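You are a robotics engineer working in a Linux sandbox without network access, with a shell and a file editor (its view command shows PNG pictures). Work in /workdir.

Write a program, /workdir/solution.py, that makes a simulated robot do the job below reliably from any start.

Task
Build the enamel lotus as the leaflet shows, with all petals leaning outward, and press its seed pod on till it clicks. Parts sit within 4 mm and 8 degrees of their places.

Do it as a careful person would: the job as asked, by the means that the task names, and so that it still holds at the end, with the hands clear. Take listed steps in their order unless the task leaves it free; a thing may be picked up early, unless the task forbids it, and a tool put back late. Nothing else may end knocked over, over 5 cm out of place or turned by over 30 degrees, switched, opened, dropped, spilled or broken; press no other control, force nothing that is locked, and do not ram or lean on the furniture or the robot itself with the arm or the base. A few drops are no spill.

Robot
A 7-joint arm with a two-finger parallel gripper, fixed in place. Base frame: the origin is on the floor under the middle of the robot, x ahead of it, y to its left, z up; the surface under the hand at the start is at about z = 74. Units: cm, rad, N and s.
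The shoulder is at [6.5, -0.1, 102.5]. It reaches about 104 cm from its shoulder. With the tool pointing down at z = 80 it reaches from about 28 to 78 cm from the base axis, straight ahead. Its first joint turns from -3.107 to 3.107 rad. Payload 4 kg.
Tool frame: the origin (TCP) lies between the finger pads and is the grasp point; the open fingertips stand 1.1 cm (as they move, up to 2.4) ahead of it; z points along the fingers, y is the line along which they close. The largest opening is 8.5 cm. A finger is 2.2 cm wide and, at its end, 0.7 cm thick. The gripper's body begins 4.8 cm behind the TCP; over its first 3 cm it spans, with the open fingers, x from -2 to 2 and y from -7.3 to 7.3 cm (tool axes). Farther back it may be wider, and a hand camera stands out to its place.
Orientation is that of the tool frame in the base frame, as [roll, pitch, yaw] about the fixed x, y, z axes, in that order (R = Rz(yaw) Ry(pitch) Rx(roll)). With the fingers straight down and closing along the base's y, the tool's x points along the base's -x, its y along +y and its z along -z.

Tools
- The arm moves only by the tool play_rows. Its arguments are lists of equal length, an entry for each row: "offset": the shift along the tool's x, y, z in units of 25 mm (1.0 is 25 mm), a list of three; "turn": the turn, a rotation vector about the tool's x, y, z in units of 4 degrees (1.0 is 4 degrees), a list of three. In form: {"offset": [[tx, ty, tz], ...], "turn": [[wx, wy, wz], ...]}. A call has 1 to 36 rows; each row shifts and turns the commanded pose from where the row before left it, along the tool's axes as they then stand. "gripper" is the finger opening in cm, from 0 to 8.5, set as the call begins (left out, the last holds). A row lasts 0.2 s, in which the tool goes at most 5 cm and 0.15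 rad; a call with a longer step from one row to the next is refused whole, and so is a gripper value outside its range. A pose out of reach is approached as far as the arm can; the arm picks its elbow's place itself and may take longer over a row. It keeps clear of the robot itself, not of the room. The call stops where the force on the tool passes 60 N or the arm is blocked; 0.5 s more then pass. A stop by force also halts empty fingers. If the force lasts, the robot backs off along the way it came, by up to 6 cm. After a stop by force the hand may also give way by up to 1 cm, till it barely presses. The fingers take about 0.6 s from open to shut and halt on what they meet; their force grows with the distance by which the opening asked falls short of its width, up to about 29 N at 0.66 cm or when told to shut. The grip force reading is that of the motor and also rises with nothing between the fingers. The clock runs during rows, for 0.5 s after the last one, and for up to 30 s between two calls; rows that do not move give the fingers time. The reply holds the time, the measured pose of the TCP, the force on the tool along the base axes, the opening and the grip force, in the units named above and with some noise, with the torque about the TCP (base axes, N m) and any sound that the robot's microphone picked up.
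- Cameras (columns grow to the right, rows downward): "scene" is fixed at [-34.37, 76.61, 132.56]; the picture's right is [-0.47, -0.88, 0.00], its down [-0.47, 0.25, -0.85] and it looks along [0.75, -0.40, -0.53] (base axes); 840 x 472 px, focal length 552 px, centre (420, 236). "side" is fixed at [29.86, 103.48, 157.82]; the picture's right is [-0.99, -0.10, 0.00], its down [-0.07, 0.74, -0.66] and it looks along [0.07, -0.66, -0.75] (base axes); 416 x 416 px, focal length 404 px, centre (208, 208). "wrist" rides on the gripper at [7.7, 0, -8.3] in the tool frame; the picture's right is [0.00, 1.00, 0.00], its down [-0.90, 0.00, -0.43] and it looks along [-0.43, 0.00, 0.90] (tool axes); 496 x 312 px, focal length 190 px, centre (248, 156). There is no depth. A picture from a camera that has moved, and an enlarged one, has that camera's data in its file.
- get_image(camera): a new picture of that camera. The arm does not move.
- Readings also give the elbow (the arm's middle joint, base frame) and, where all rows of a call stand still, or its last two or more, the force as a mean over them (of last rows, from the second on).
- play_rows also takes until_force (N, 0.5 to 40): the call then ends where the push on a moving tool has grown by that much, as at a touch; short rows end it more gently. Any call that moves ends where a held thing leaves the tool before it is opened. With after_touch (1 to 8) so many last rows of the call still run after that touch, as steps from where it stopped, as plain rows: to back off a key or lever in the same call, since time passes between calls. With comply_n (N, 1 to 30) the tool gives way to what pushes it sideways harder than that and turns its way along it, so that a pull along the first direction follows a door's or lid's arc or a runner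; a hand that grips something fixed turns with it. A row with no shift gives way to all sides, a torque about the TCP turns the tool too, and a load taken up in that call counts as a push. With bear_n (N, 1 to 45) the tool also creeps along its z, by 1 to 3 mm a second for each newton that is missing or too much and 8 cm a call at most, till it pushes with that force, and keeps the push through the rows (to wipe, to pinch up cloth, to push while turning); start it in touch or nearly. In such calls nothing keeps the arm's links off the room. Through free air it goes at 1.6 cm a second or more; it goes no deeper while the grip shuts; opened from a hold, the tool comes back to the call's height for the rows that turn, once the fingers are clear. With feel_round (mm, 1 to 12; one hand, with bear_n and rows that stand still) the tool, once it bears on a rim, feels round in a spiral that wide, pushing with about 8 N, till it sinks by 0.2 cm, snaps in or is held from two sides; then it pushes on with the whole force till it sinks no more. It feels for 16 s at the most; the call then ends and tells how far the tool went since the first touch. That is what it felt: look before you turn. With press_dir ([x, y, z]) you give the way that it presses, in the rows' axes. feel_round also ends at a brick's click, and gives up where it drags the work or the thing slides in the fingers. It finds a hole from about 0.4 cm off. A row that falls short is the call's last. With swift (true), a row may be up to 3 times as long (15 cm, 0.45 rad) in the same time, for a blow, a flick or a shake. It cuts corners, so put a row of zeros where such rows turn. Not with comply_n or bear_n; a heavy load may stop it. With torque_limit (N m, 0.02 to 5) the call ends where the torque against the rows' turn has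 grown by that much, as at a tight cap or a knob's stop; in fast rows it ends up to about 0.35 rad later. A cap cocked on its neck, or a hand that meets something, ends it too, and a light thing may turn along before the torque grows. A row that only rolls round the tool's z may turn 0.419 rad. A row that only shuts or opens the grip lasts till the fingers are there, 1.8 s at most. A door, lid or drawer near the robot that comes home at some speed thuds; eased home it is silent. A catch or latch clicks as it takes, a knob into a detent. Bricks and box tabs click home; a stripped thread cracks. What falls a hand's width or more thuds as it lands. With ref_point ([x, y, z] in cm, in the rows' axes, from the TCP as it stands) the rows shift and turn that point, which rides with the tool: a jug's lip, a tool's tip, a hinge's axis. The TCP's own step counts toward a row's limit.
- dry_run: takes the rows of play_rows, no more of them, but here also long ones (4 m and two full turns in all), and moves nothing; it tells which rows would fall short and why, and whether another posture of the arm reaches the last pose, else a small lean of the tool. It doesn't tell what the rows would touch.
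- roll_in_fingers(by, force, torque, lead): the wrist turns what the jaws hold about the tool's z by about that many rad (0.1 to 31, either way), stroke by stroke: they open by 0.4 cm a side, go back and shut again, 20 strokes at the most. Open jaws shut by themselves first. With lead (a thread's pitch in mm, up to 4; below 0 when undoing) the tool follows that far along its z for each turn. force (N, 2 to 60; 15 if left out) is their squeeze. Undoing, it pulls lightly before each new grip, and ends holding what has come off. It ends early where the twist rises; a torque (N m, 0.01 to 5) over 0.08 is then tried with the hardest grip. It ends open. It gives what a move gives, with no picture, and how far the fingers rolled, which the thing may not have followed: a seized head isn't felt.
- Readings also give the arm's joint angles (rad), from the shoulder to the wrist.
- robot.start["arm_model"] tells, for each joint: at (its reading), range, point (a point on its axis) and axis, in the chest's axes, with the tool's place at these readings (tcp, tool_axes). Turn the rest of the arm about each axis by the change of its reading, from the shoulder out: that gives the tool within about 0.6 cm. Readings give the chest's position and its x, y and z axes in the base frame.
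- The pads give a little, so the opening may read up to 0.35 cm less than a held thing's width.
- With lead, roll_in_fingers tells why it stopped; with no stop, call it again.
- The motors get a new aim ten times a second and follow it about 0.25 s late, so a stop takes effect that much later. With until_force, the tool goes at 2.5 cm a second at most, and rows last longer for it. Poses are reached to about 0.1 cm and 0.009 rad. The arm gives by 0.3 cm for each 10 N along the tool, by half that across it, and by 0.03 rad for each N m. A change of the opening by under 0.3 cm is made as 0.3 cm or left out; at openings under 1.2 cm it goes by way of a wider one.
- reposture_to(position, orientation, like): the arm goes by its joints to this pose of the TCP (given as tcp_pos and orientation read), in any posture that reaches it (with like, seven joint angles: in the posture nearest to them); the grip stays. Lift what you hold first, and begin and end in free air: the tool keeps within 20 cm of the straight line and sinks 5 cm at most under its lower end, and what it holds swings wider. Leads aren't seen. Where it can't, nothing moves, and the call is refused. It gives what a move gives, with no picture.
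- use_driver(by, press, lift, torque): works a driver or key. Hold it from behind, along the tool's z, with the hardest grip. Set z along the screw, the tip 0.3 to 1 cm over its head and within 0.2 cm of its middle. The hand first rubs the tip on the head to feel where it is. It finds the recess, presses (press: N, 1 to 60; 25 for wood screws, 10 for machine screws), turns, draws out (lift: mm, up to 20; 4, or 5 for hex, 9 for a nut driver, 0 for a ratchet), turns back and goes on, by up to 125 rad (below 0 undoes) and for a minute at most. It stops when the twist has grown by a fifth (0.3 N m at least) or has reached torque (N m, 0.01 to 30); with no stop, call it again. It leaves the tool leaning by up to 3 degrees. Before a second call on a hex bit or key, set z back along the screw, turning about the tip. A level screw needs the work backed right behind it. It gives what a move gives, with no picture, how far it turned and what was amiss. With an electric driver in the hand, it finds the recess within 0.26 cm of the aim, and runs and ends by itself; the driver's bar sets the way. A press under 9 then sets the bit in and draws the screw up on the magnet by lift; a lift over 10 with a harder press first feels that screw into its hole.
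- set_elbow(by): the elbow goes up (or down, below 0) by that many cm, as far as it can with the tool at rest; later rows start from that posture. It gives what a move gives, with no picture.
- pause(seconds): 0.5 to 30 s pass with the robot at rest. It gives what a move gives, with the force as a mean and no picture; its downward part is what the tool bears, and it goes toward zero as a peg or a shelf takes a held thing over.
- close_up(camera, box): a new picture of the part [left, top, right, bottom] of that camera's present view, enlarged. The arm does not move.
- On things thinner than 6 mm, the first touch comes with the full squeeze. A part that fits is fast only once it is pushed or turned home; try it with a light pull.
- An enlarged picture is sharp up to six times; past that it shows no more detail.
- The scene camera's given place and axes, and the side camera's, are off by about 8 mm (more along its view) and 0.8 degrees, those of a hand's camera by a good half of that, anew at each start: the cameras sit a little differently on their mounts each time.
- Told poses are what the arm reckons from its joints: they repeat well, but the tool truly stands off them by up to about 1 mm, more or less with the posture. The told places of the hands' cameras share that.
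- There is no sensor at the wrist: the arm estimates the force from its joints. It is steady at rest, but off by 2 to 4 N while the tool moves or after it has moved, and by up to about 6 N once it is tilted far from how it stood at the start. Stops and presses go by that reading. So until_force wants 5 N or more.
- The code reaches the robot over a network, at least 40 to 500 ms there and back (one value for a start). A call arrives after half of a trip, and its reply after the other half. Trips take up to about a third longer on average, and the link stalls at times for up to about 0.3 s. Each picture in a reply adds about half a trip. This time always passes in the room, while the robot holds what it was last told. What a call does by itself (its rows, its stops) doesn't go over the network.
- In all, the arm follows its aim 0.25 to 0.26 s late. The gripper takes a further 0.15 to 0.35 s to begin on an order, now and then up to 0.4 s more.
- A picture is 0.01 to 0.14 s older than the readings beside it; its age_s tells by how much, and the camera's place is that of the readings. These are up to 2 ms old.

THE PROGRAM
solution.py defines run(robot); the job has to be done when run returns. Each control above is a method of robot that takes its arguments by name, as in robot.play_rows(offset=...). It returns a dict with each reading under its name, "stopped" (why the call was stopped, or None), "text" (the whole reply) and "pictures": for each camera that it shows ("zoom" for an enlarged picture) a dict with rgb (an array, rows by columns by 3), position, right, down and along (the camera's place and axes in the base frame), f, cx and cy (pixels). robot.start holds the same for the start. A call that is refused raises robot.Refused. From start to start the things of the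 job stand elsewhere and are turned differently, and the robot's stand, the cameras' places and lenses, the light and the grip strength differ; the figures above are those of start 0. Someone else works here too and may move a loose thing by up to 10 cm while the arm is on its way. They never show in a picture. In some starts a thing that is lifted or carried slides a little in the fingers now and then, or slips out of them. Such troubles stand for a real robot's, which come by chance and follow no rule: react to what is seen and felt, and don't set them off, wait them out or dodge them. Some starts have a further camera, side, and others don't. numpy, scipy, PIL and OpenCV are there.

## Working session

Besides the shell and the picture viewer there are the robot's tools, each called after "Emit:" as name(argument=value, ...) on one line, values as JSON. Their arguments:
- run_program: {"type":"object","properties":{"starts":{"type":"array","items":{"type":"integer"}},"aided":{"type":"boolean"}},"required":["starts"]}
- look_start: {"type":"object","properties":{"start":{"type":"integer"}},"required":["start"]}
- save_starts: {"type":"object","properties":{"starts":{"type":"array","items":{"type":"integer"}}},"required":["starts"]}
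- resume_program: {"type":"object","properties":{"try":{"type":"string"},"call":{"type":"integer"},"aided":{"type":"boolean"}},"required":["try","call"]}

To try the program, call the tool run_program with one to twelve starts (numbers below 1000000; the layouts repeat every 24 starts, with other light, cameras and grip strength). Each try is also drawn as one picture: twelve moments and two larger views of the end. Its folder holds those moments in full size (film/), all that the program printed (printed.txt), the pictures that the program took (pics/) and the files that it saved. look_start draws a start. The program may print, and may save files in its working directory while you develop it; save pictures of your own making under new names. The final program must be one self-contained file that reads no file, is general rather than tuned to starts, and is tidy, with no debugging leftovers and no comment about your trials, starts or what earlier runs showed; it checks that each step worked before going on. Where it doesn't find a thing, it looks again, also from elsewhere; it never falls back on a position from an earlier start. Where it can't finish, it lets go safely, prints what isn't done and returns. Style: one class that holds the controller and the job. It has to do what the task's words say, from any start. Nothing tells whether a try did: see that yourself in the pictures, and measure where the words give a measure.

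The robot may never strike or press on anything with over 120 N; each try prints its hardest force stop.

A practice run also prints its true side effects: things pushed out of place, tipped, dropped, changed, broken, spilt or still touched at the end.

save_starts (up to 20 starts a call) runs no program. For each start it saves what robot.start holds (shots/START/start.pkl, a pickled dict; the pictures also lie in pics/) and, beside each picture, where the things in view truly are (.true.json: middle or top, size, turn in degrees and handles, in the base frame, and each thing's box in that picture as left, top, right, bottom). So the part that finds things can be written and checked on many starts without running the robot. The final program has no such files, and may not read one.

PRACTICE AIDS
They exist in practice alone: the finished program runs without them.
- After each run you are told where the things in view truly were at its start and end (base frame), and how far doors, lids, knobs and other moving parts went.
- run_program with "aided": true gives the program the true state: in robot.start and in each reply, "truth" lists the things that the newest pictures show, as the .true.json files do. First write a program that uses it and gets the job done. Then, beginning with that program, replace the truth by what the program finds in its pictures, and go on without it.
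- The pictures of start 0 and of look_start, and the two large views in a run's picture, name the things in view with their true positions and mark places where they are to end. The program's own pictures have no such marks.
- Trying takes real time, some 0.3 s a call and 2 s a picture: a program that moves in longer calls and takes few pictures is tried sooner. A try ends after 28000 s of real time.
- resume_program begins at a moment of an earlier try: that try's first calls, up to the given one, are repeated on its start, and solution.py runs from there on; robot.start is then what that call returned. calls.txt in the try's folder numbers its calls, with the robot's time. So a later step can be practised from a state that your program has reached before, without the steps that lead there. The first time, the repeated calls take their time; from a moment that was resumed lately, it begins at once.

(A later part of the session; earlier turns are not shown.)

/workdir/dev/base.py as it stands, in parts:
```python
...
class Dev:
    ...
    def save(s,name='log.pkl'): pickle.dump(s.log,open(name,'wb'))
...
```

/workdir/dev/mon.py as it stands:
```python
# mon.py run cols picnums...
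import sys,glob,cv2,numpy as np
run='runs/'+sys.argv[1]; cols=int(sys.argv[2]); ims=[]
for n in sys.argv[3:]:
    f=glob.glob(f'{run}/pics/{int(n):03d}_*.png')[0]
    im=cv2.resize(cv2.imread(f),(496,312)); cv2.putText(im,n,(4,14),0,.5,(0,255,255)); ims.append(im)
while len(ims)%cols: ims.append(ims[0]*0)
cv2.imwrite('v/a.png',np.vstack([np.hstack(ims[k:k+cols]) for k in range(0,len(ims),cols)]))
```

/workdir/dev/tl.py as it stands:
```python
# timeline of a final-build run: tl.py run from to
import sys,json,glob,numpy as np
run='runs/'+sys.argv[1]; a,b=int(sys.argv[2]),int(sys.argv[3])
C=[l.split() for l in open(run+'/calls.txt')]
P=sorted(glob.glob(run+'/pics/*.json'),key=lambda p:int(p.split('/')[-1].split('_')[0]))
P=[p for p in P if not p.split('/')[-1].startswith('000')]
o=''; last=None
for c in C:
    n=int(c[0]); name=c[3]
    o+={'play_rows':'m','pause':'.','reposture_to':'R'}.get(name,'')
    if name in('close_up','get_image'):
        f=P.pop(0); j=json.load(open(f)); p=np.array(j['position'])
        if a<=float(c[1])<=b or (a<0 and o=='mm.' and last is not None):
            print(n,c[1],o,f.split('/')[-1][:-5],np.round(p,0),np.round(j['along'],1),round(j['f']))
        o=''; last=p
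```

View /workdir/runs/048_start157/film.png

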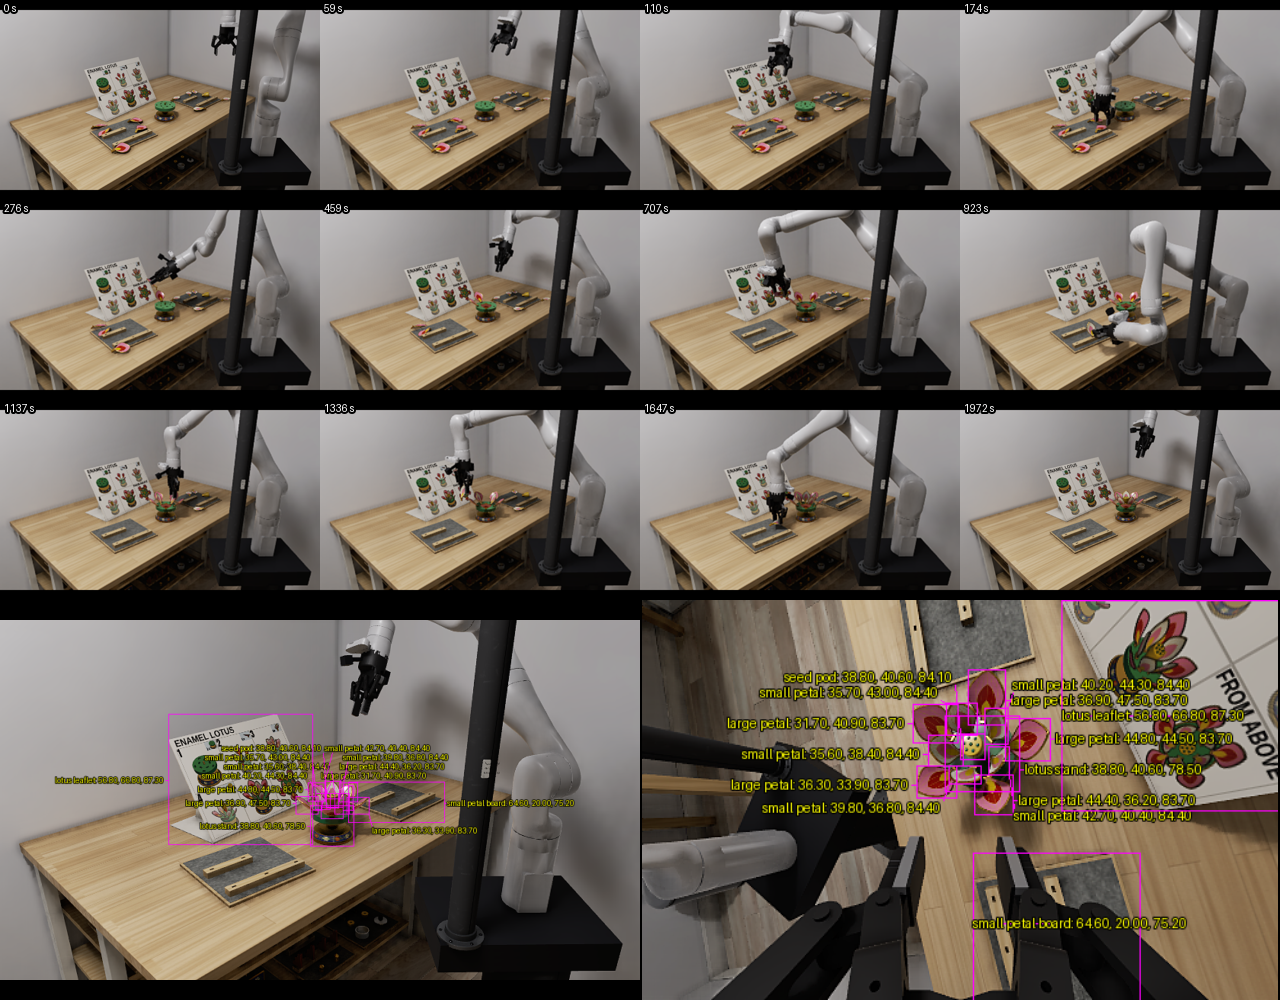

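```bash
cd /workdir && python3 dev/tl.py 048_start157 320 450 | tee v/tl.txt; python3 dev/mon.py 048_start157 3 $(awk '{print $(0+4)}' v/tl.txt | grep -o '^[0-9]*_' | tr -d _ | head -12); sed -n '/def insert/,/def set_down/p' solution.py | head -90
```

```text
143 322.9 mmRRm. 178_zoom [ 5. 51. 91.] [ 0.1  0.5 -0.9] 425
150 335.0 mmmmm. 186_zoom [ 7. 51. 91.] [ 0.1  0.6 -0.8] 382
155 345.2 RRR. 192_zoom [ 30.  43. 108.] [-0.3  0.  -1. ] 384
156 345.7  193_zoom [ 30.  43. 108.] [-0.3  0.  -1. ] 334
160 352.5 Rm. 197_zoom [ 34.  43. 101.] [-0.3  0.  -1. ] 419
163 355.8 m. 200_zoom [ 34.  43. 100.] [-0.3  0.  -1. ] 411
167 361.4 mm. 204_zoom [34. 43. 98.] [-0.3  0.  -1. ] 400
176 383.7 m.mmmRR. 215_zoom [ 26.  53. 106.] [-0.  -0.3 -1. ] 330
179 391.4 R. 218_zoom [ 29.  35. 108.] [-0. -0. -1.] 330
182 399.1 R. 221_zoom [ 47.  39. 106.] [-0.2 -0.1 -1. ] 331
185 424.7 R. 225_zoom [ 34.  51. 111.] [-0.1 -0.3 -1. ] 438
188 432.2 R. 228_zoom [ 32.  32. 111.] [ 0.1  0.1 -1. ] 439
191 439.7 R. 231_zoom [ 50.  37. 111.] [-0.2 -0.1 -1. ] 441
    def insert(self, goal):
        """Puts the petal's tab into a slot. Where it meets the slot's edge, it is tried again a little aside."""
        for nudge in NUDGES:
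            self.line_up(goal, TAB_LENGTH)
            aside = goal.pose[:3, :2] @ nudge
            self.bring(goal, TAB_LENGTH + 0.45, 0.5, aside)
            if self.push_tab(goal, 0.8, aside, 6) > 0.5 and self.push_tab(goal, TAB_LENGTH - 0.05, aside, 10) > 1.0:
                return
            self.go(shifted(self.aim, 1.5 * UP), step=0.4)
        self.flower_in_doubt |= goal.on == "stand"
        raise RuntimeError("the tab does not find its slot")

    def press_on(self, goal):
        """Presses the pod onto its peg till it clicks."""
        for force in (25, 35, 45):
            self.line_up(goal, PEG_HEIGHT)
            self.bring(goal, PEG_HEIGHT + 0.3, 0.5)
            self.move(self.holding_at(goal, 0.0), step=0.15, until_force=6)
            if (self.tool @ self.held.grip)[2, 3] > goal.pose[2, 3] + PEG_HEIGHT / 2:
                self.stay(3, bear_n=force, feel_round=5, press_dir=self.down)
            on_peg = (self.tool @ self.held.grip)[2, 3] < goal.pose[2, 3] + PEG_HEIGHT / 2
            if on_peg and not self.heard_click:
                self.stay(10, bear_n=force, press_dir=self.down)
            self.clicked = on_peg and self.heard_click
            if self.clicked:
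                return
            self.move(shifted(self.aim, 2 * UP), step=0.3, until_force=10)
            self.rest()
        raise RuntimeError("the seed pod does not click")

    def set_down(self, goal):
```

View /workdir/v/a.png

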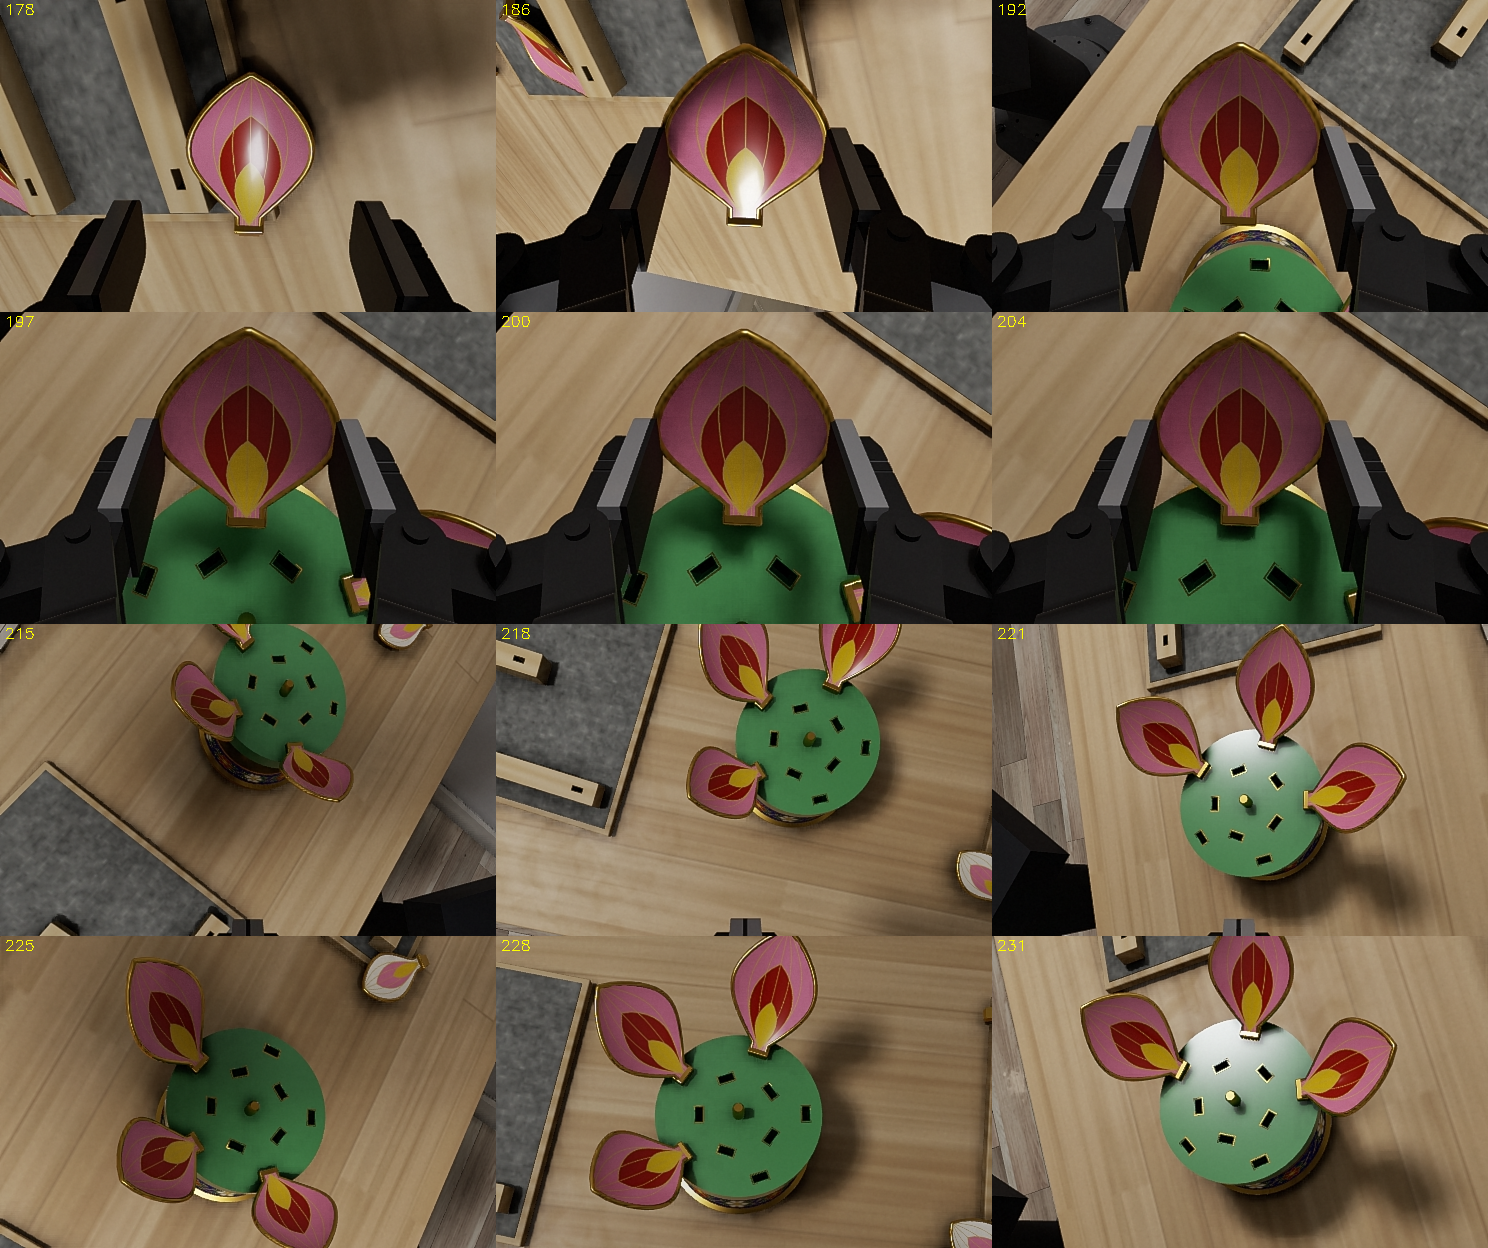

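Emit:
run_program(starts=[165,166,167,168,169,170,171,172,173,174,175,176])

```text
start 165: the program ran to its end; ended at 2736 s after 1173 calls; force stops 0; side effects: none; picture: runs/049_start165/film.png
truly, at the start (base frame, cm): lotus stand middle [41.3, 24.7, 78.5], turned -87.0 degrees; large petal middle [26.5, 53.6, 75.0], turned 146.0 degrees; large petal middle [20.7, 61.9, 76.0], turned 18.0 degrees; large petal middle [21.8, 48.5, 78.4], turned 52.0 degrees; large petal middle [28.8, 67.6, 74.7], turned 35.0 degrees; large petal middle [7.9, 61.9, 75.0], turned -80.0 degrees; small petal middle [59.6, 2.6, 75.8], turned 31.0 degrees; small petal middle [49.9, 10.4, 74.8], turned 17.0 degrees; small petal middle [69.3, -1.6, 75.0], turned -115.0 degrees; small petal middle [67.9, 27.1, 75.4], turned 46.0 degrees; small petal middle [75.9, 17.2, 75.4], turned -58.0 degrees; seed pod middle [74.1, 2.6, 76.1], turned -9.0 degrees; large petal board middle [18.7, 58.6, 75.2], turned -38.0 degrees
truly, at the end (base frame, cm): lotus stand middle [41.4, 24.7, 78.5], turned -87.0 degrees; large petal middle [34.2, 24.4, 83.7], turned -177.0 degrees; large petal middle [38.8, 31.4, 83.7], turned 111.0 degrees; large petal middle [46.9, 29.1, 83.7], turned 39.0 degrees; large petal middle [39.5, 17.8, 83.7], turned -105.0 degrees; large petal middle [47.3, 20.8, 83.7], turned -33.0 degrees; small petal middle [38.1, 26.9, 84.4], turned 147.0 degrees; small petal middle [42.8, 21.0, 84.4], turned -69.0 degrees; small petal middle [45.3, 24.9, 84.4], turned 3.0 degrees; small petal middle [42.4, 28.5, 84.4], turned 75.0 degrees; small petal middle [38.3, 22.3, 84.4], turned -141.0 degrees; seed pod middle [41.4, 24.7, 84.1], turned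 -22.0 degrees; small petal board middle [66.0, 12.6, 75.2], turned -50.0 degrees
Setback: the hand fell short of a pose.
Setback: the held thing left the tool.
Setback: the held thing left the tool.
Setback: stopped in row 4: the held thing left the tool.
Setback: stopped in row 6: the held thing left the tool.
Setback: the fingers did not close on the small petal.
The lotus is built and its pod has clicked.

start 166: the program ran to its end; ended at 2124 s after 889 calls; force stops 0; side effects: none; picture: runs/049_start166/film.png
truly, at the start (base frame, cm): lotus stand middle [30.4, 35.4, 78.5], turned 89.0 degrees; large petal middle [6.1, 59.3, 74.7], turned -82.0 degrees; large petal middle [26.2, 56.3, 75.0], turned 118.0 degrees; large petal middle [18.0, 47.9, 74.7], turned -85.0 degrees; large petal middle [33.7, 67.9, 75.0], turned 172.0 degrees; large petal middle [28.0, 73.3, 74.9], turned 128.0 degrees; small petal middle [67.3, 22.7, 75.4], turned -154.0 degrees; small petal middle [74.3, 23.3, 74.9], turned -97.0 degrees; small petal middle [45.5, 20.3, 74.7], turned 78.0 degrees; small petal middle [61.2, 8.6, 75.3], turned -97.0 degrees; small petal middle [65.3, 13.6, 75.4], turned -131.0 degrees; seed pod middle [61.0, 34.1, 76.4], turned -147.0 degrees; small petal board middle [60.1, 22.0, 75.2], turned -59.0 degrees
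truly, at the end (base frame, cm): lotus stand middle [30.4, 35.4, 78.5], turned 89.0 degrees; large petal middle [32.5, 28.6, 83.7], turned -73.0 degrees; large petal middle [24.7, 39.7, 83.7], turned 143.0 degrees; large petal middle [37.5, 35.3, 83.7], turned -1.0 degrees; large petal middle [32.7, 42.2, 83.7], turned 71.0 degrees; large petal middle [24.6, 31.3, 83.7], turned -145.0 degrees; small petal middle [33.6, 33.1, 84.4], turned -37.0 degrees; small petal middle [29.2, 31.7, 84.4], turned -109.0 degrees; small petal middle [33.6, 37.7, 84.4], turned 35.0 degrees; small petal middle [26.5, 35.5, 84.4], turned 179.0 degrees; small petal middle [29.3, 39.2, 84.4], turned 107.0 degrees; seed pod middle [30.4, 35.4, 84.1], turned 27.0 degrees; small petal board middle [60.1, 22.0, 75.2], turned -59.0 degrees; lotus leaflet middle [64.1, 56.6, 87.3], turned -45.0 degrees
Setback: stopped in row 6: the held thing left the tool.
Setback: the held thing left the tool.
Setback: the held thing left the tool.
Setback: the held thing left the tool.
Setback: stopped in row 6: the held thing left the tool.
The lotus is built and its pod has clicked.

start 167: the program ran to its end; ended at 1861 s after 950 calls; force stops 0; side effects: none; picture: runs/049_start167/film.png
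truly, at the start (base frame, cm): lotus stand middle [24.5, 35.8, 78.5], turned 141.0 degrees; large petal middle [4.3, 64.5, 74.8], turned -146.0 degrees; large petal middle [23.9, 57.1, 75.2], turned 178.0 degrees; large petal middle [19.0, 46.7, 76.4], turned -135.0 degrees; large petal middle [15.1, 52.3, 76.3], turned -138.0 degrees; large petal middle [24.2, 70.6, 74.5], turned -74.0 degrees; small petal middle [57.6, 25.4, 75.3], turned -42.0 degrees; small petal middle [76.6, 14.1, 75.4], turned 70.0 degrees; small petal middle [71.9, 6.0, 75.2], turned 126.0 degrees; small petal middle [59.5, 32.5, 74.6], turned 12.0 degrees; small petal middle [41.4, 11.2, 74.5], turned -171.0 degrees; seed pod middle [70.2, 17.3, 76.4], turned -70.0 degrees; large petal board middle [16.6, 58.6, 75.2], turned -47.0 degrees
truly, at the end (base frame, cm): lotus stand middle [24.6, 35.8, 78.5], turned 141.0 degrees; large petal middle [24.2, 28.7, 83.7], turned -93.0 degrees; large petal middle [20.7, 41.8, 83.7], turned 123.0 degrees; large petal middle [17.7, 34.0, 83.7], turned -165.0 degrees; large petal middle [29.1, 41.4, 83.7], turned 51.0 degrees; large petal middle [31.2, 33.3, 83.7], turned -21.0 degrees; small petal middle [28.4, 36.8, 84.4], turned 15.0 degrees; small petal middle [26.7, 32.5, 84.4], turned -57.0 degrees; small petal middle [20.9, 37.2, 84.4], turned 159.0 degrees; small petal middle [24.8, 39.7, 84.4], turned 87.0 degrees; small petal middle [22.1, 32.8, 84.4], turned -129.0 degrees; seed pod middle [24.6, 35.8, 84.1], turned 51.0 degrees
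Setback: the held thing left the tool.
Setback: the held thing left the tool.
The lotus is built and its pod has clicked.

start 168: the program ran to its end; ended at 1711 s after 902 calls; force stops 0; side effects: none; picture: runs/049_start168/film.png
truly, at the start (base frame, cm): lotus stand middle [38.8, 32.6, 78.5], turned 101.0 degrees; large petal middle [11.4, 58.5, 74.8], turned -51.0 degrees; large petal middle [33.6, 54.7, 75.2], turned 83.0 degrees; large petal middle [24.3, 48.7, 76.0], turned 20.0 degrees; large petal middle [21.9, 68.0, 75.0], turned -135.0 degrees; large petal middle [27.6, 73.0, 74.5], turned -126.0 degrees; small petal middle [60.0, 13.7, 79.1], turned 46.0 degrees; small petal middle [55.2, 11.5, 75.8], turned 15.0 degrees; small petal middle [64.3, 1.0, 74.7], turned 89.0 degrees; small petal middle [59.5, 7.9, 75.6], turned 11.0 degrees; small petal middle [87.0, 9.1, 74.5], turned -133.0 degrees; seed pod middle [73.4, 21.4, 76.4], turned -140.0 degrees
truly, at the end (base frame, cm): lotus stand middle [38.8, 32.6, 78.5], turned 101.0 degrees; large petal middle [32.3, 35.5, 83.7], turned 155.0 degrees; large petal middle [39.7, 39.7, 83.7], turned 83.0 degrees; large petal middle [45.8, 34.0, 83.7], turned 11.0 degrees; large petal middle [34.0, 27.3, 83.7], turned -133.0 degrees; large petal middle [42.4, 26.4, 83.7], turned -61.0 degrees; small petal middle [38.4, 28.7, 84.4], turned -97.0 degrees; small petal middle [36.9, 36.0, 84.4], turned 119.0 degrees; small petal middle [35.0, 31.8, 84.4], turned -169.0 degrees; small petal middle [42.4, 30.9, 84.4], turned -25.0 degrees; small petal middle [41.5, 35.5, 84.4], turned 47.0 degrees; seed pod middle [38.8, 32.6, 84.1], turned -34.0 degrees; small petal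 board middle [71.3, 13.1, 75.2], turned -44.0 degrees; lotus leaflet middle [75.5, 48.3, 87.3], turned -54.0 degrees
The lotus is built and its pod has clicked.

start 169: the program ran to its end; ended at 1973 s after 927 calls; force stops 0; side effects: none; picture: runs/049_start169/film.png
truly, at the start (base frame, cm): lotus stand middle [50.4, 27.8, 78.5], turned 94.0 degrees; large petal middle [12.7, 57.5, 74.3], turned -148.0 degrees; large petal middle [25.7, 48.9, 76.1], turned 108.0 degrees; large petal middle [42.3, 60.0, 74.8], turned 101.0 degrees; large petal middle [20.9, 67.2, 74.7], turned 106.0 degrees; large petal middle [35.2, 48.5, 75.0], turned 144.0 degrees; small petal middle [57.0, 14.4, 75.3], turned -85.0 degrees; small petal middle [70.7, 27.6, 75.3], turned 123.0 degrees; small petal middle [64.4, 4.8, 75.8], turned 74.0 degrees; small petal middle [73.7, 9.7, 76.0], turned -72.0 degrees; small petal middle [79.0, 19.1, 75.3], turned -138.0 degrees; seed pod middle [84.3, 11.3, 76.4], turned -60.0 degrees; small petal board middle [71.7, 13.9, 75.2], turned -52.0 degrees
truly, at the end (base frame, cm): lotus stand middle [50.4, 27.8, 78.5], turned 94.0 degrees; large petal middle [44.9, 23.3, 83.7], turned -140.0 degrees; large petal middle [53.1, 21.2, 83.7], turned -68.0 degrees; large petal middle [44.4, 31.7, 83.7], turned 148.0 degrees; large petal middle [52.2, 34.7, 83.7], turned 76.0 degrees; large petal middle [57.5, 28.3, 83.7], turned 4.0 degrees; small petal middle [49.0, 31.5, 84.4], turned 112.0 degrees; small petal middle [53.5, 30.3, 84.4], turned 40.0 degrees; small petal middle [49.5, 24.0, 84.4], turned -104.0 degrees; small petal middle [46.5, 27.6, 84.4], turned -176.0 degrees; small petal middle [53.7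, 25.7, 84.4], turned -32.0 degrees; seed pod middle [50.4, 27.8, 84.1], turned 3.0 degrees; small petal board middle [71.7, 13.9, 75.2], turned -52.0 degrees
Setback: the fingers did not close on the large petal.
The lotus is built and its pod has clicked.

start 170: the program ran to its end; ended at 2180 s after 1079 calls; force stops 0; side effects: none; picture: runs/049_start170/film.png
truly, at the start (base frame, cm): lotus stand middle [35.3, 37.4, 78.5], turned 26.0 degrees; large petal middle [7.7, 61.5, 75.0], turned -117.0 degrees; large petal middle [19.5, 45.2, 74.6], turned 139.0 degrees; large petal middle [27.0, 62.2, 76.4], turned -150.0 degrees; large petal middle [20.5, 72.9, 75.0], turned 7.0 degrees; large petal middle [32.1, 56.1, 75.2], turned 72.0 degrees; small petal middle [57.9, 12.5, 76.4], turned 87.0 degrees; small petal middle [59.2, 4.2, 74.5], turned -54.0 degrees; small petal middle [70.8, 5.7, 76.1], turned 21.0 degrees; small petal middle [71.0, 28.0, 75.4], turned 8.0 degrees; small petal middle [74.9, 20.6, 75.4], turned 108.0 degrees; seed pod middle [85.9, 17.4, 75.8], turned 116.0 degrees; large petal board middle [23.8, 60.5, 75.2], turned -52.0 degrees
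truly, at the end (base frame, cm): lotus stand middle [35.3, 37.4, 78.5], turned 26.0 degrees; large petal middle [29.0, 40.8, 83.7], turned 152.0 degrees; large petal middle [30.2, 32.4, 83.7], turned -136.0 degrees; large petal middle [42.4, 38.4, 83.7], turned 8.0 degrees; large petal middle [38.5, 31.0, 83.7], turned -64.0 degrees; large petal middle [36.6, 44.4, 83.7], turned 80.0 degrees; small petal middle [34.7, 33.5, 84.4], turned -100.0 degrees; small petal middle [38.8, 35.6, 84.4], turned -28.0 degrees; small petal middle [33.6, 40.9, 84.4], turned 116.0 degrees; small petal middle [38.1, 40.1, 84.4], turned 44.0 degrees; small petal middle [31.4, 36.9, 84.4], turned -172.0 degrees; seed pod middle [35.3, 37.4, 84.1], turned -97.0 degrees; small petal board middle [70.2, 14.6, 75.2], turned -46.0 degrees
Setback: the tab does not find its slot.
Setback: the fingers did not close on the small petal.
Setback: the part has left the fingers.
The lotus is built and its pod has clicked.

start 171: the program ran to its end; ended at 1981 s after 1070 calls; force stops 0; side effects: none; picture: runs/049_start171/film.png
truly, at the start (base frame, cm): lotus stand middle [42.1, 26.5, 78.5], turned 57.0 degrees; large petal middle [34.5, 54.8, 75.0], turned -122.0 degrees; large petal middle [21.8, 65.5, 75.2], turned -30.0 degrees; large petal middle [24.9, 43.5, 75.2], turned -165.0 degrees; large petal middle [8.3, 54.9, 75.2], turned -55.0 degrees; large petal middle [29.5, 60.5, 74.7], turned 54.0 degrees; small petal middle [64.6, 28.7, 75.2], turned -34.0 degrees; small petal middle [62.4, 22.0, 76.2], turned 164.0 degrees; small petal middle [49.2, 10.0, 74.6], turned -28.0 degrees; small petal middle [77.9, 16.5, 74.5], turned -37.0 degrees;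 small petal middle [66.4, 17.7, 76.1], turned 27.0 degrees; seed pod middle [68.7, 3.6, 76.4], turned -18.0 degrees; large petal board middle [19.1, 52.5, 75.2], turned -40.0 degrees
truly, at the end (base frame, cm): lotus stand middle [42.1, 26.5, 78.5], turned 57.0 degrees; large petal middle [47.7, 31.1, 83.7], turned 39.0 degrees; large petal middle [39.6, 33.2, 83.7], turned 111.0 degrees; large petal middle [35.0, 26.1, 83.7], turned -177.0 degrees; large petal middle [40.4, 19.6, 83.7], turned -105.0 degrees; large petal middle [48.2, 22.7, 83.7], turned -33.0 degrees; small petal middle [43.1, 30.3, 84.4], turned 75.0 degrees; small petal middle [43.6, 22.9, 84.4], turned -69.0 degrees; small petal middle [38.8, 28.6, 84.4], turned 147.0 degrees; small petal middle [39.1, 24.0, 84.4], turned -141.0 degrees; small petal middle [46.1, 26.7, 84.4], turned 3.0 degrees; seed pod middle [42.1, 26.5, 84.1], turned -39.0 degrees; small petal board middle [63.8, 12.9, 75.2], turned -57.0 degrees
The lotus is built and its pod has clicked.

start 172: the program ran to its end; ended at 2013 s after 903 calls; force stops 0; side effects: none; picture: runs/049_start172/film.png
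truly, at the start (base frame, cm): lotus stand middle [52.9, 6.4, 78.5], turned 67.0 degrees; large petal middle [44.3, 50.2, 74.7], turned 62.0 degrees; large petal middle [58.7, 28.0, 75.2], turned 4.0 degrees; large petal middle [63.7, 45.5, 75.0], turned -164.0 degrees; large petal middle [66.1, 27.7, 74.7], turned 19.0 degrees; large petal middle [63.9, 35.9, 75.2], turned -61.0 degrees; small petal middle [63.1, -23.0, 75.4], turned 7.0 degrees; small petal middle [61.9, -37.8, 75.3], turned 118.0 degrees; small petal middle [50.4, -39.1, 75.3], turned -54.0 degrees; small petal middle [67.5, -29.7, 74.9], turned -87.0 degrees; small petal middle [43.0, -17.1, 75.3], turned -110.0 degrees; seed pod middle [63.9, -6.8, 75.5], turned -98.0 degrees; large petal board middle [53.0, 35.8, 75.2], turned -94.0 degrees
truly, at the end (base frame, cm): lotus stand middle [52.9, 6.4, 78.5], turned 67.0 degrees; large petal middle [52.2, -0.7, 83.7], turned -95.0 degrees; large petal middle [45.9, 4.7, 83.7], turned -167.0 degrees; large petal middle [49.2, 12.5, 83.7], turned 121.0 degrees; large petal middle [59.4, 3.6, 83.7], turned -23.0 degrees; large petal middle [57.5, 11.8, 83.7], turned 49.0 degrees; small petal middle [49.3, 7.9, 84.4], turned 157.0 degrees; small petal middle [53.2, 10.3, 84.4], turned 85.0 degrees; small petal middle [54.9, 3.0, 84.4], turned -59.0 degrees; small petal middle [56.7, 7.3, 84.4], turned 13.0 degrees; small petal middle [50.3, 3.4, 84.4], turned -131.0 degrees; seed pod middle [52.9, 6.4, 84.1], turned -71.0 degrees; small petal board middle [54.5, -27.0, 75.2], turned -90.0 degrees; lotus leaflet middle [87.5, -0.3, 87.3], turned -104.0 degrees
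The lotus is built and its pod has clicked.

start 173: the program ran to its end; ended at 1896 s after 840 calls; force stops 0; side effects: none; picture: runs/049_start173/film.png
truly, at the start (base frame, cm): lotus stand middle [34.0, 25.0, 78.5], turned -1.0 degrees; large petal middle [6.3, 52.1, 74.4], turned -70.0 degrees; large petal middle [31.2, 48.6, 75.0], turned 140.0 degrees; large petal middle [19.1, 42.8, 75.6], turned -90.0 degrees; large petal middle [21.1, 67.4, 75.2], turned -133.0 degrees; large petal middle [32.9, 63.3, 74.7], turned -2.0 degrees; small petal middle [63.4, 23.4, 75.3], turned -144.0 degrees; small petal middle [52.1, 6.9, 76.0], turned 94.0 degrees; small petal middle [71.0, -7.0, 74.5], turned 60.0 degrees; small petal middle [75.5, 13.5, 75.3], turned -105.0 degrees; small petal middle [54.8, 2.0, 75.0], turned -10.0 degrees; seed pod middle [73.1, 2.6, 76.4], turned 95.0 degrees; lotus leaflet middle [66.3, 48.1, 87.3], turned -37.0 degrees; large petal board middle [22.9, 54.6, 75.2], turned -44.0 degrees
truly, at the end (base frame, cm): lotus stand middle [34.0, 25.0, 78.5], turned -1.0 degrees; large petal middle [38.4, 30.7, 83.7], turned 53.0 degrees; large petal middle [27.2, 22.9, 83.7], turned -163.0 degrees; large petal middle [33.9, 17.8, 83.7], turned -91.0 degrees; large petal middle [30.0, 30.8, 83.7], turned 125.0 degrees; large petal middle [40.8, 22.6, 83.7], turned -19.0 degrees; small petal middle [34.1, 28.9, 84.4], turned 89.0 degrees; small petal middle [31.6, 21.9, 84.4], turned -127.0 degrees; small petal middle [36.2, 21.7, 84.4], turned -55.0 degrees; small petal middle [37.8, 26.1, 84.4], turned 17.0 degrees; small petal middle [30.3, 26.3, 84.4], turned 161.0 degrees; seed pod middle [34.0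, 25.0, 84.1], turned 172.0 degrees; small petal board middle [66.1, 9.1, 75.2], turned -42.0 degrees
Setback: the fingers did not close on the large petal.
The lotus is built and its pod has clicked.

start 174: the program ran to its end; ended at 1630 s after 833 calls; force stops 0; side effects: none; picture: runs/049_start174/film.png
truly, at the start (base frame, cm): lotus stand middle [29.0, 44.4, 78.5], turned 4.0 degrees; large petal middle [3.1, 60.6, 76.0], turned 82.0 degrees; large petal middle [6.3, 81.1, 74.7], turned 29.0 degrees; large petal middle [10.9, 69.0, 75.3], turned 162.0 degrees; large petal middle [23.8, 69.3, 74.7], turned 12.0 degrees; large petal middle [14.1, 75.1, 75.0], turned -178.0 degrees; small petal middle [55.8, 23.5, 75.4], turned -120.0 degrees; small petal middle [47.2, 11.5, 74.6], turned -7.0 degrees; small petal middle [58.5, 32.2, 75.4], turned 32.0 degrees; small petal middle [66.8, 25.6, 74.6], turned -163.0 degrees; small petal middle [51.4, 40.2, 75.4], turned 163.0 degrees; seed pod middle [52.9, 33.9, 76.4], turned -80.0 degrees; large petal board middle [8.0, 65.2, 75.2], turned -23.0 degrees
truly, at the end (base frame, cm): lotus stand middle [29.0, 44.5, 78.5], turned 4.0 degrees; large petal middle [32.8, 50.5, 83.7], turned 58.0 degrees; large petal middle [22.3, 41.8, 83.7], turned -158.0 degrees; large petal middle [24.4, 50.0, 83.7], turned 130.0 degrees; large petal middle [35.9, 42.7, 83.7], turned -14.0 degrees; large petal middle [29.4, 37.3, 83.7], turned -86.0 degrees; small petal middle [31.5, 41.4, 84.4], turned -50.0 degrees; small petal middle [32.6, 45.9, 84.4], turned 22.0 degrees; small petal middle [25.2, 45.5, 84.4], turned 166.0 degrees; small petal middle [26.9, 41.1, 84.4], turned -122.0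 degrees; small petal middle [28.8, 48.4, 84.4], turned 94.0 degrees; seed pod middle [29.0, 44.5, 84.1], turned 28.0 degrees; small petal board middle [50.1, 26.7, 75.2], turned -40.0 degrees; lotus leaflet middle [51.2, 65.6, 87.3], turned -44.0 degrees
Setback: the fingers did not close on the small petal.
The lotus is built and its pod has clicked.

start 175: the program ran to its end; ended at 2398 s after 1094 calls; force stops 0; side effects: none; picture: runs/049_start175/film.png
truly, at the start (base frame, cm): lotus stand middle [35.6, 36.3, 78.5], turned -104.0 degrees; large petal middle [26.2, 70.9, 74.7], turned 14.0 degrees; large petal middle [33.6, 58.3, 75.0], turned 102.0 degrees; large petal middle [20.2, 55.3, 75.2], turned -10.0 degrees; large petal middle [8.7, 63.8, 74.8], turned -170.0 degrees; large petal middle [4.6, 54.2, 74.4], turned -46.0 degrees; small petal middle [61.9, -6.3, 74.5], turned -158.0 degrees; small petal middle [60.2, 0.8, 75.4], turned 153.0 degrees; small petal middle [70.6, 23.0, 75.3], turned 164.0 degrees; small petal middle [61.3, 26.8, 75.0], turned -105.0 degrees; small petal middle [70.0, 4.2, 75.3], turned 139.0 degrees; seed pod middle [76.3, 12.3, 76.4], turned 149.0 degrees; small petal board middle [64.7, 12.4, 75.2], turned -45.0 degrees
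truly, at the end (base frame, cm): lotus stand middle [35.7, 36.3, 78.5], turned -104.0 degrees; large petal middle [28.7, 38.0, 83.7], turned 166.0 degrees; large petal middle [42.3, 38.9, 83.7], turned 22.0 degrees; large petal middle [40.2, 30.8, 83.7], turned -50.0 degrees; large petal middle [35.1, 43.4, 83.7], turned 94.0 degrees; large petal middle [31.9, 30.2, 83.7], turned -122.0 degrees; small petal middle [33.1, 39.3, 84.4], turned 130.0 degrees; small petal middle [32.0, 34.8, 84.4], turned -158.0 degrees; small petal middle [35.9, 32.4, 84.4], turned -86.0 degrees; small petal middle [37.7, 39.6, 84.4], turned 58.0 degrees; small petal middle [39.5, 35.3, 84.4], turned -14.0 degrees; seed pod middle [35.7, 36.3, 84.1], turned 82.0 degrees; lotus leaflet middle [68.8, 50.6, 87.3], turned -52.0 degrees; small petal board middle [64.7, 12.4, 75.2], turned -45.0 degrees
Setback: the held thing left the tool.
Setback: stopped in row 6: the held thing left the tool.
The lotus is built and its pod has clicked.

start 176: the program ran to its end; ended at 2393 s after 1144 calls; force stops 0; side effects: none; picture: runs/049_start176/film.png
truly, at the start (base frame, cm): lotus stand middle [47.2, 14.1, 78.5], turned 94.0 degrees; large petal middle [71.1, 47.5, 75.2], turned 91.0 degrees; large petal middle [61.2, 33.8, 75.0], turned 85.0 degrees; large petal middle [59.6, 52.7, 76.5], turned -32.0 degrees; large petal middle [45.8, 44.2, 74.7], turned -159.0 degrees; large petal middle [46.3, 33.3, 74.4], turned 98.0 degrees; small petal middle [68.4, -33.8, 74.6], turned 44.0 degrees; small petal middle [68.4, -21.4, 75.4], turned -94.0 degrees; small petal middle [72.0, -16.8, 74.6], turned 117.0 degrees; small petal middle [63.7, -12.8, 76.1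], turned 14.0 degrees; small petal middle [46.4, -31.4, 75.1], turned 114.0 degrees; seed pod middle [52.1, -22.4, 76.4], turned 115.0 degrees
truly, at the end (base frame, cm): lotus stand middle [47.2, 14.1, 78.5], turned 94.0 degrees; large petal middle [41.7, 9.5, 83.7], turned -140.0 degrees; large petal middle [49.8, 7.5, 83.7], turned -68.0 degrees; large petal middle [41.1, 17.9, 83.7], turned 148.0 degrees; large petal middle [48.9, 21.0, 83.7], turned 76.0 degrees; large petal middle [54.3, 14.6, 83.7], turned 4.0 degrees; small petal middle [45.7, 17.7, 84.4], turned 112.0 degrees; small petal middle [50.5, 12.0, 84.4], turned -32.0 degrees; small petal middle [43.3, 13.8, 84.4], turned -176.0 degrees; small petal middle [50.2, 16.6, 84.4], turned 40.0 degrees; small petal middle [46.2, 10.3, 84.4], turned -104.0 degrees; seed pod middle [47.2, 14.1, 84.1], turned 65.0 degrees; small petal board middle [58.2, -19.0, 75.2], turned -96.0 degrees; lotus leaflet middle [86.3, 11.7, 87.3], turned -85.0 degrees
Setback: the stand is not where it was.
Setback: the fingers did not close on the large petal.
Setback: the fingers did not close on the large petal.
Setback: the fingers did not close on the large petal.
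Setback: the held thing left the tool.
Setback: the held thing left the tool.
The lotus is built and its pod has clicked.
```

```bash
cd /workdir && cmp solution.py bak/048/solution.py && cmp solution.py runs/049_start176/solution.py && echo "file = tested file"; grep -n "open(\|pickle\|np.load\|imwrite\|\.save(\|truth\|Dbg\|Spy" solution.py; grep -c "^class " solution.py
cat runs/048_start1*/printed.txt runs/049_start1*/printed.txt | sed 's/stopped in row [0-9]*: //' | sort | uniq -c | sort -rn
echo "tries with slips: $(grep -l "left the tool\|left the fingers" runs/04[89]_start1*/printed.txt | wc -l)"
python3 - <<'E'
from PIL import Image, ImageDraw
import glob,os
ds=sorted(glob.glob('runs/048_start*'))+sorted(glob.glob('runs/049_start*'))
W,H=300,189
M=Image.new('RGB',(6*W,4*H))
for i,d in enumerate(ds):
    ps=sorted(glob.glob(d+'/pics/*.png'),key=lambda p:int(os.path.basename(p).split('_')[0]))
    im=Image.open(ps[-1]).convert('RGB').resize((W,H),Image.LANCZOS)
    ImageDraw.Draw(im).text((4,4),d.split('start')[1],fill=(255,255,0))
    M.paste(im,((i%6)*W,(i//6)*H))
M.save('v/ends.png')
E
```

```text
file = tested file
1
     25 Setback: the held thing left the tool.
     24 The lotus is built and its pod has clicked.
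      8 Setback: the fingers did not close on the large petal.
      4 Setback: the fingers did not close on the small petal.
      2 Setback: the part seems to have turned in the fingers.
      2 Setback: the part has left the fingers.
      1 Setback: the tab does not find its slot.
      1 Setback: the stand is not where it was.
      1 Setback: the hand fell short of a pose.
      1 Setback: the fingers did not close on the seed pod.
tries with slips: 12
```

View /workdir/v/ends.png

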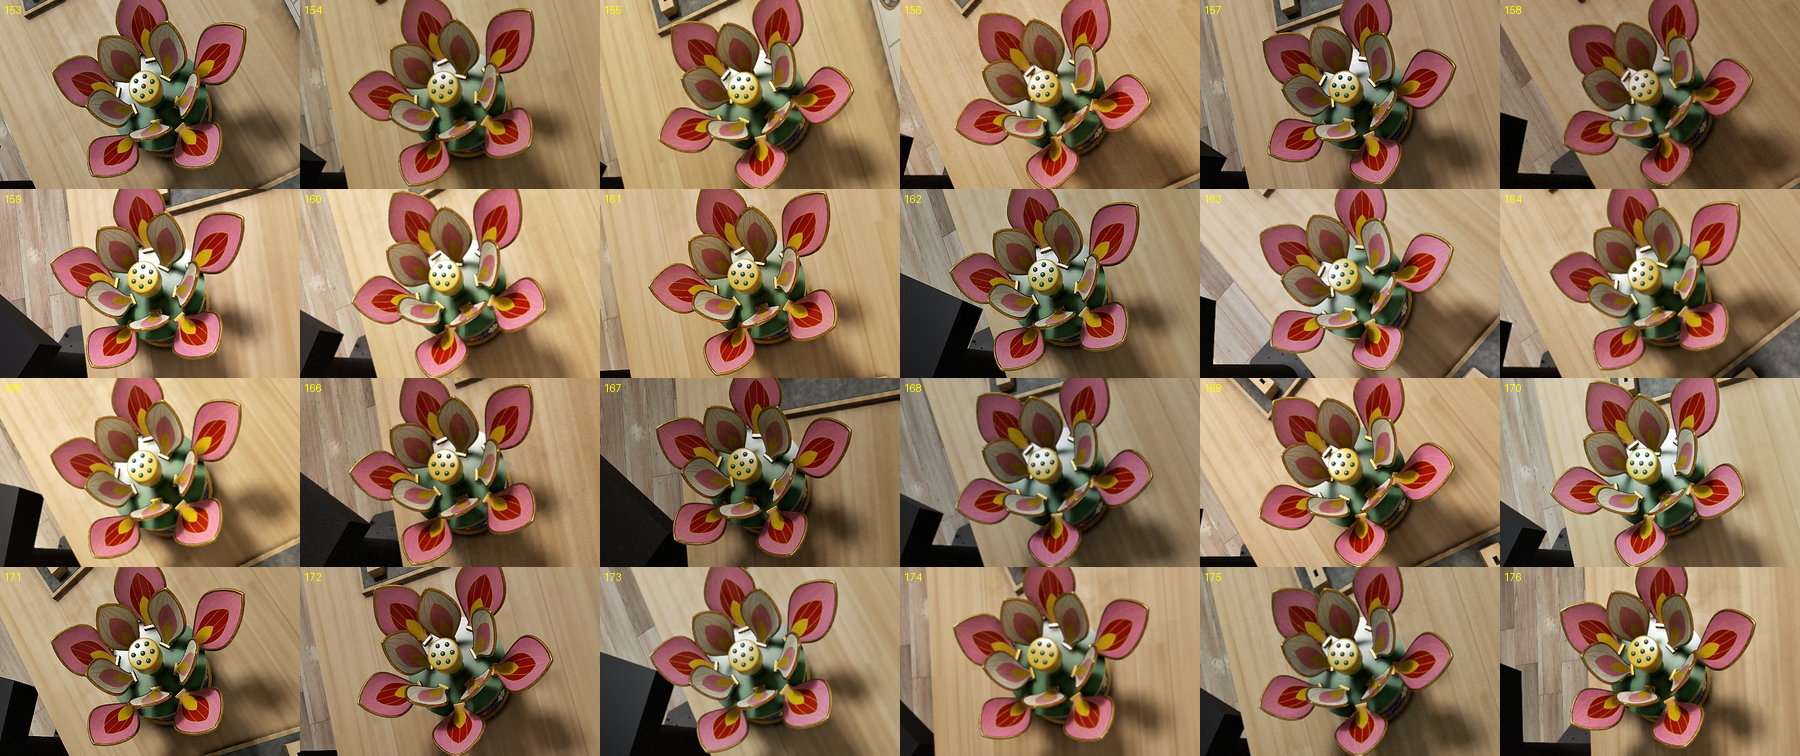

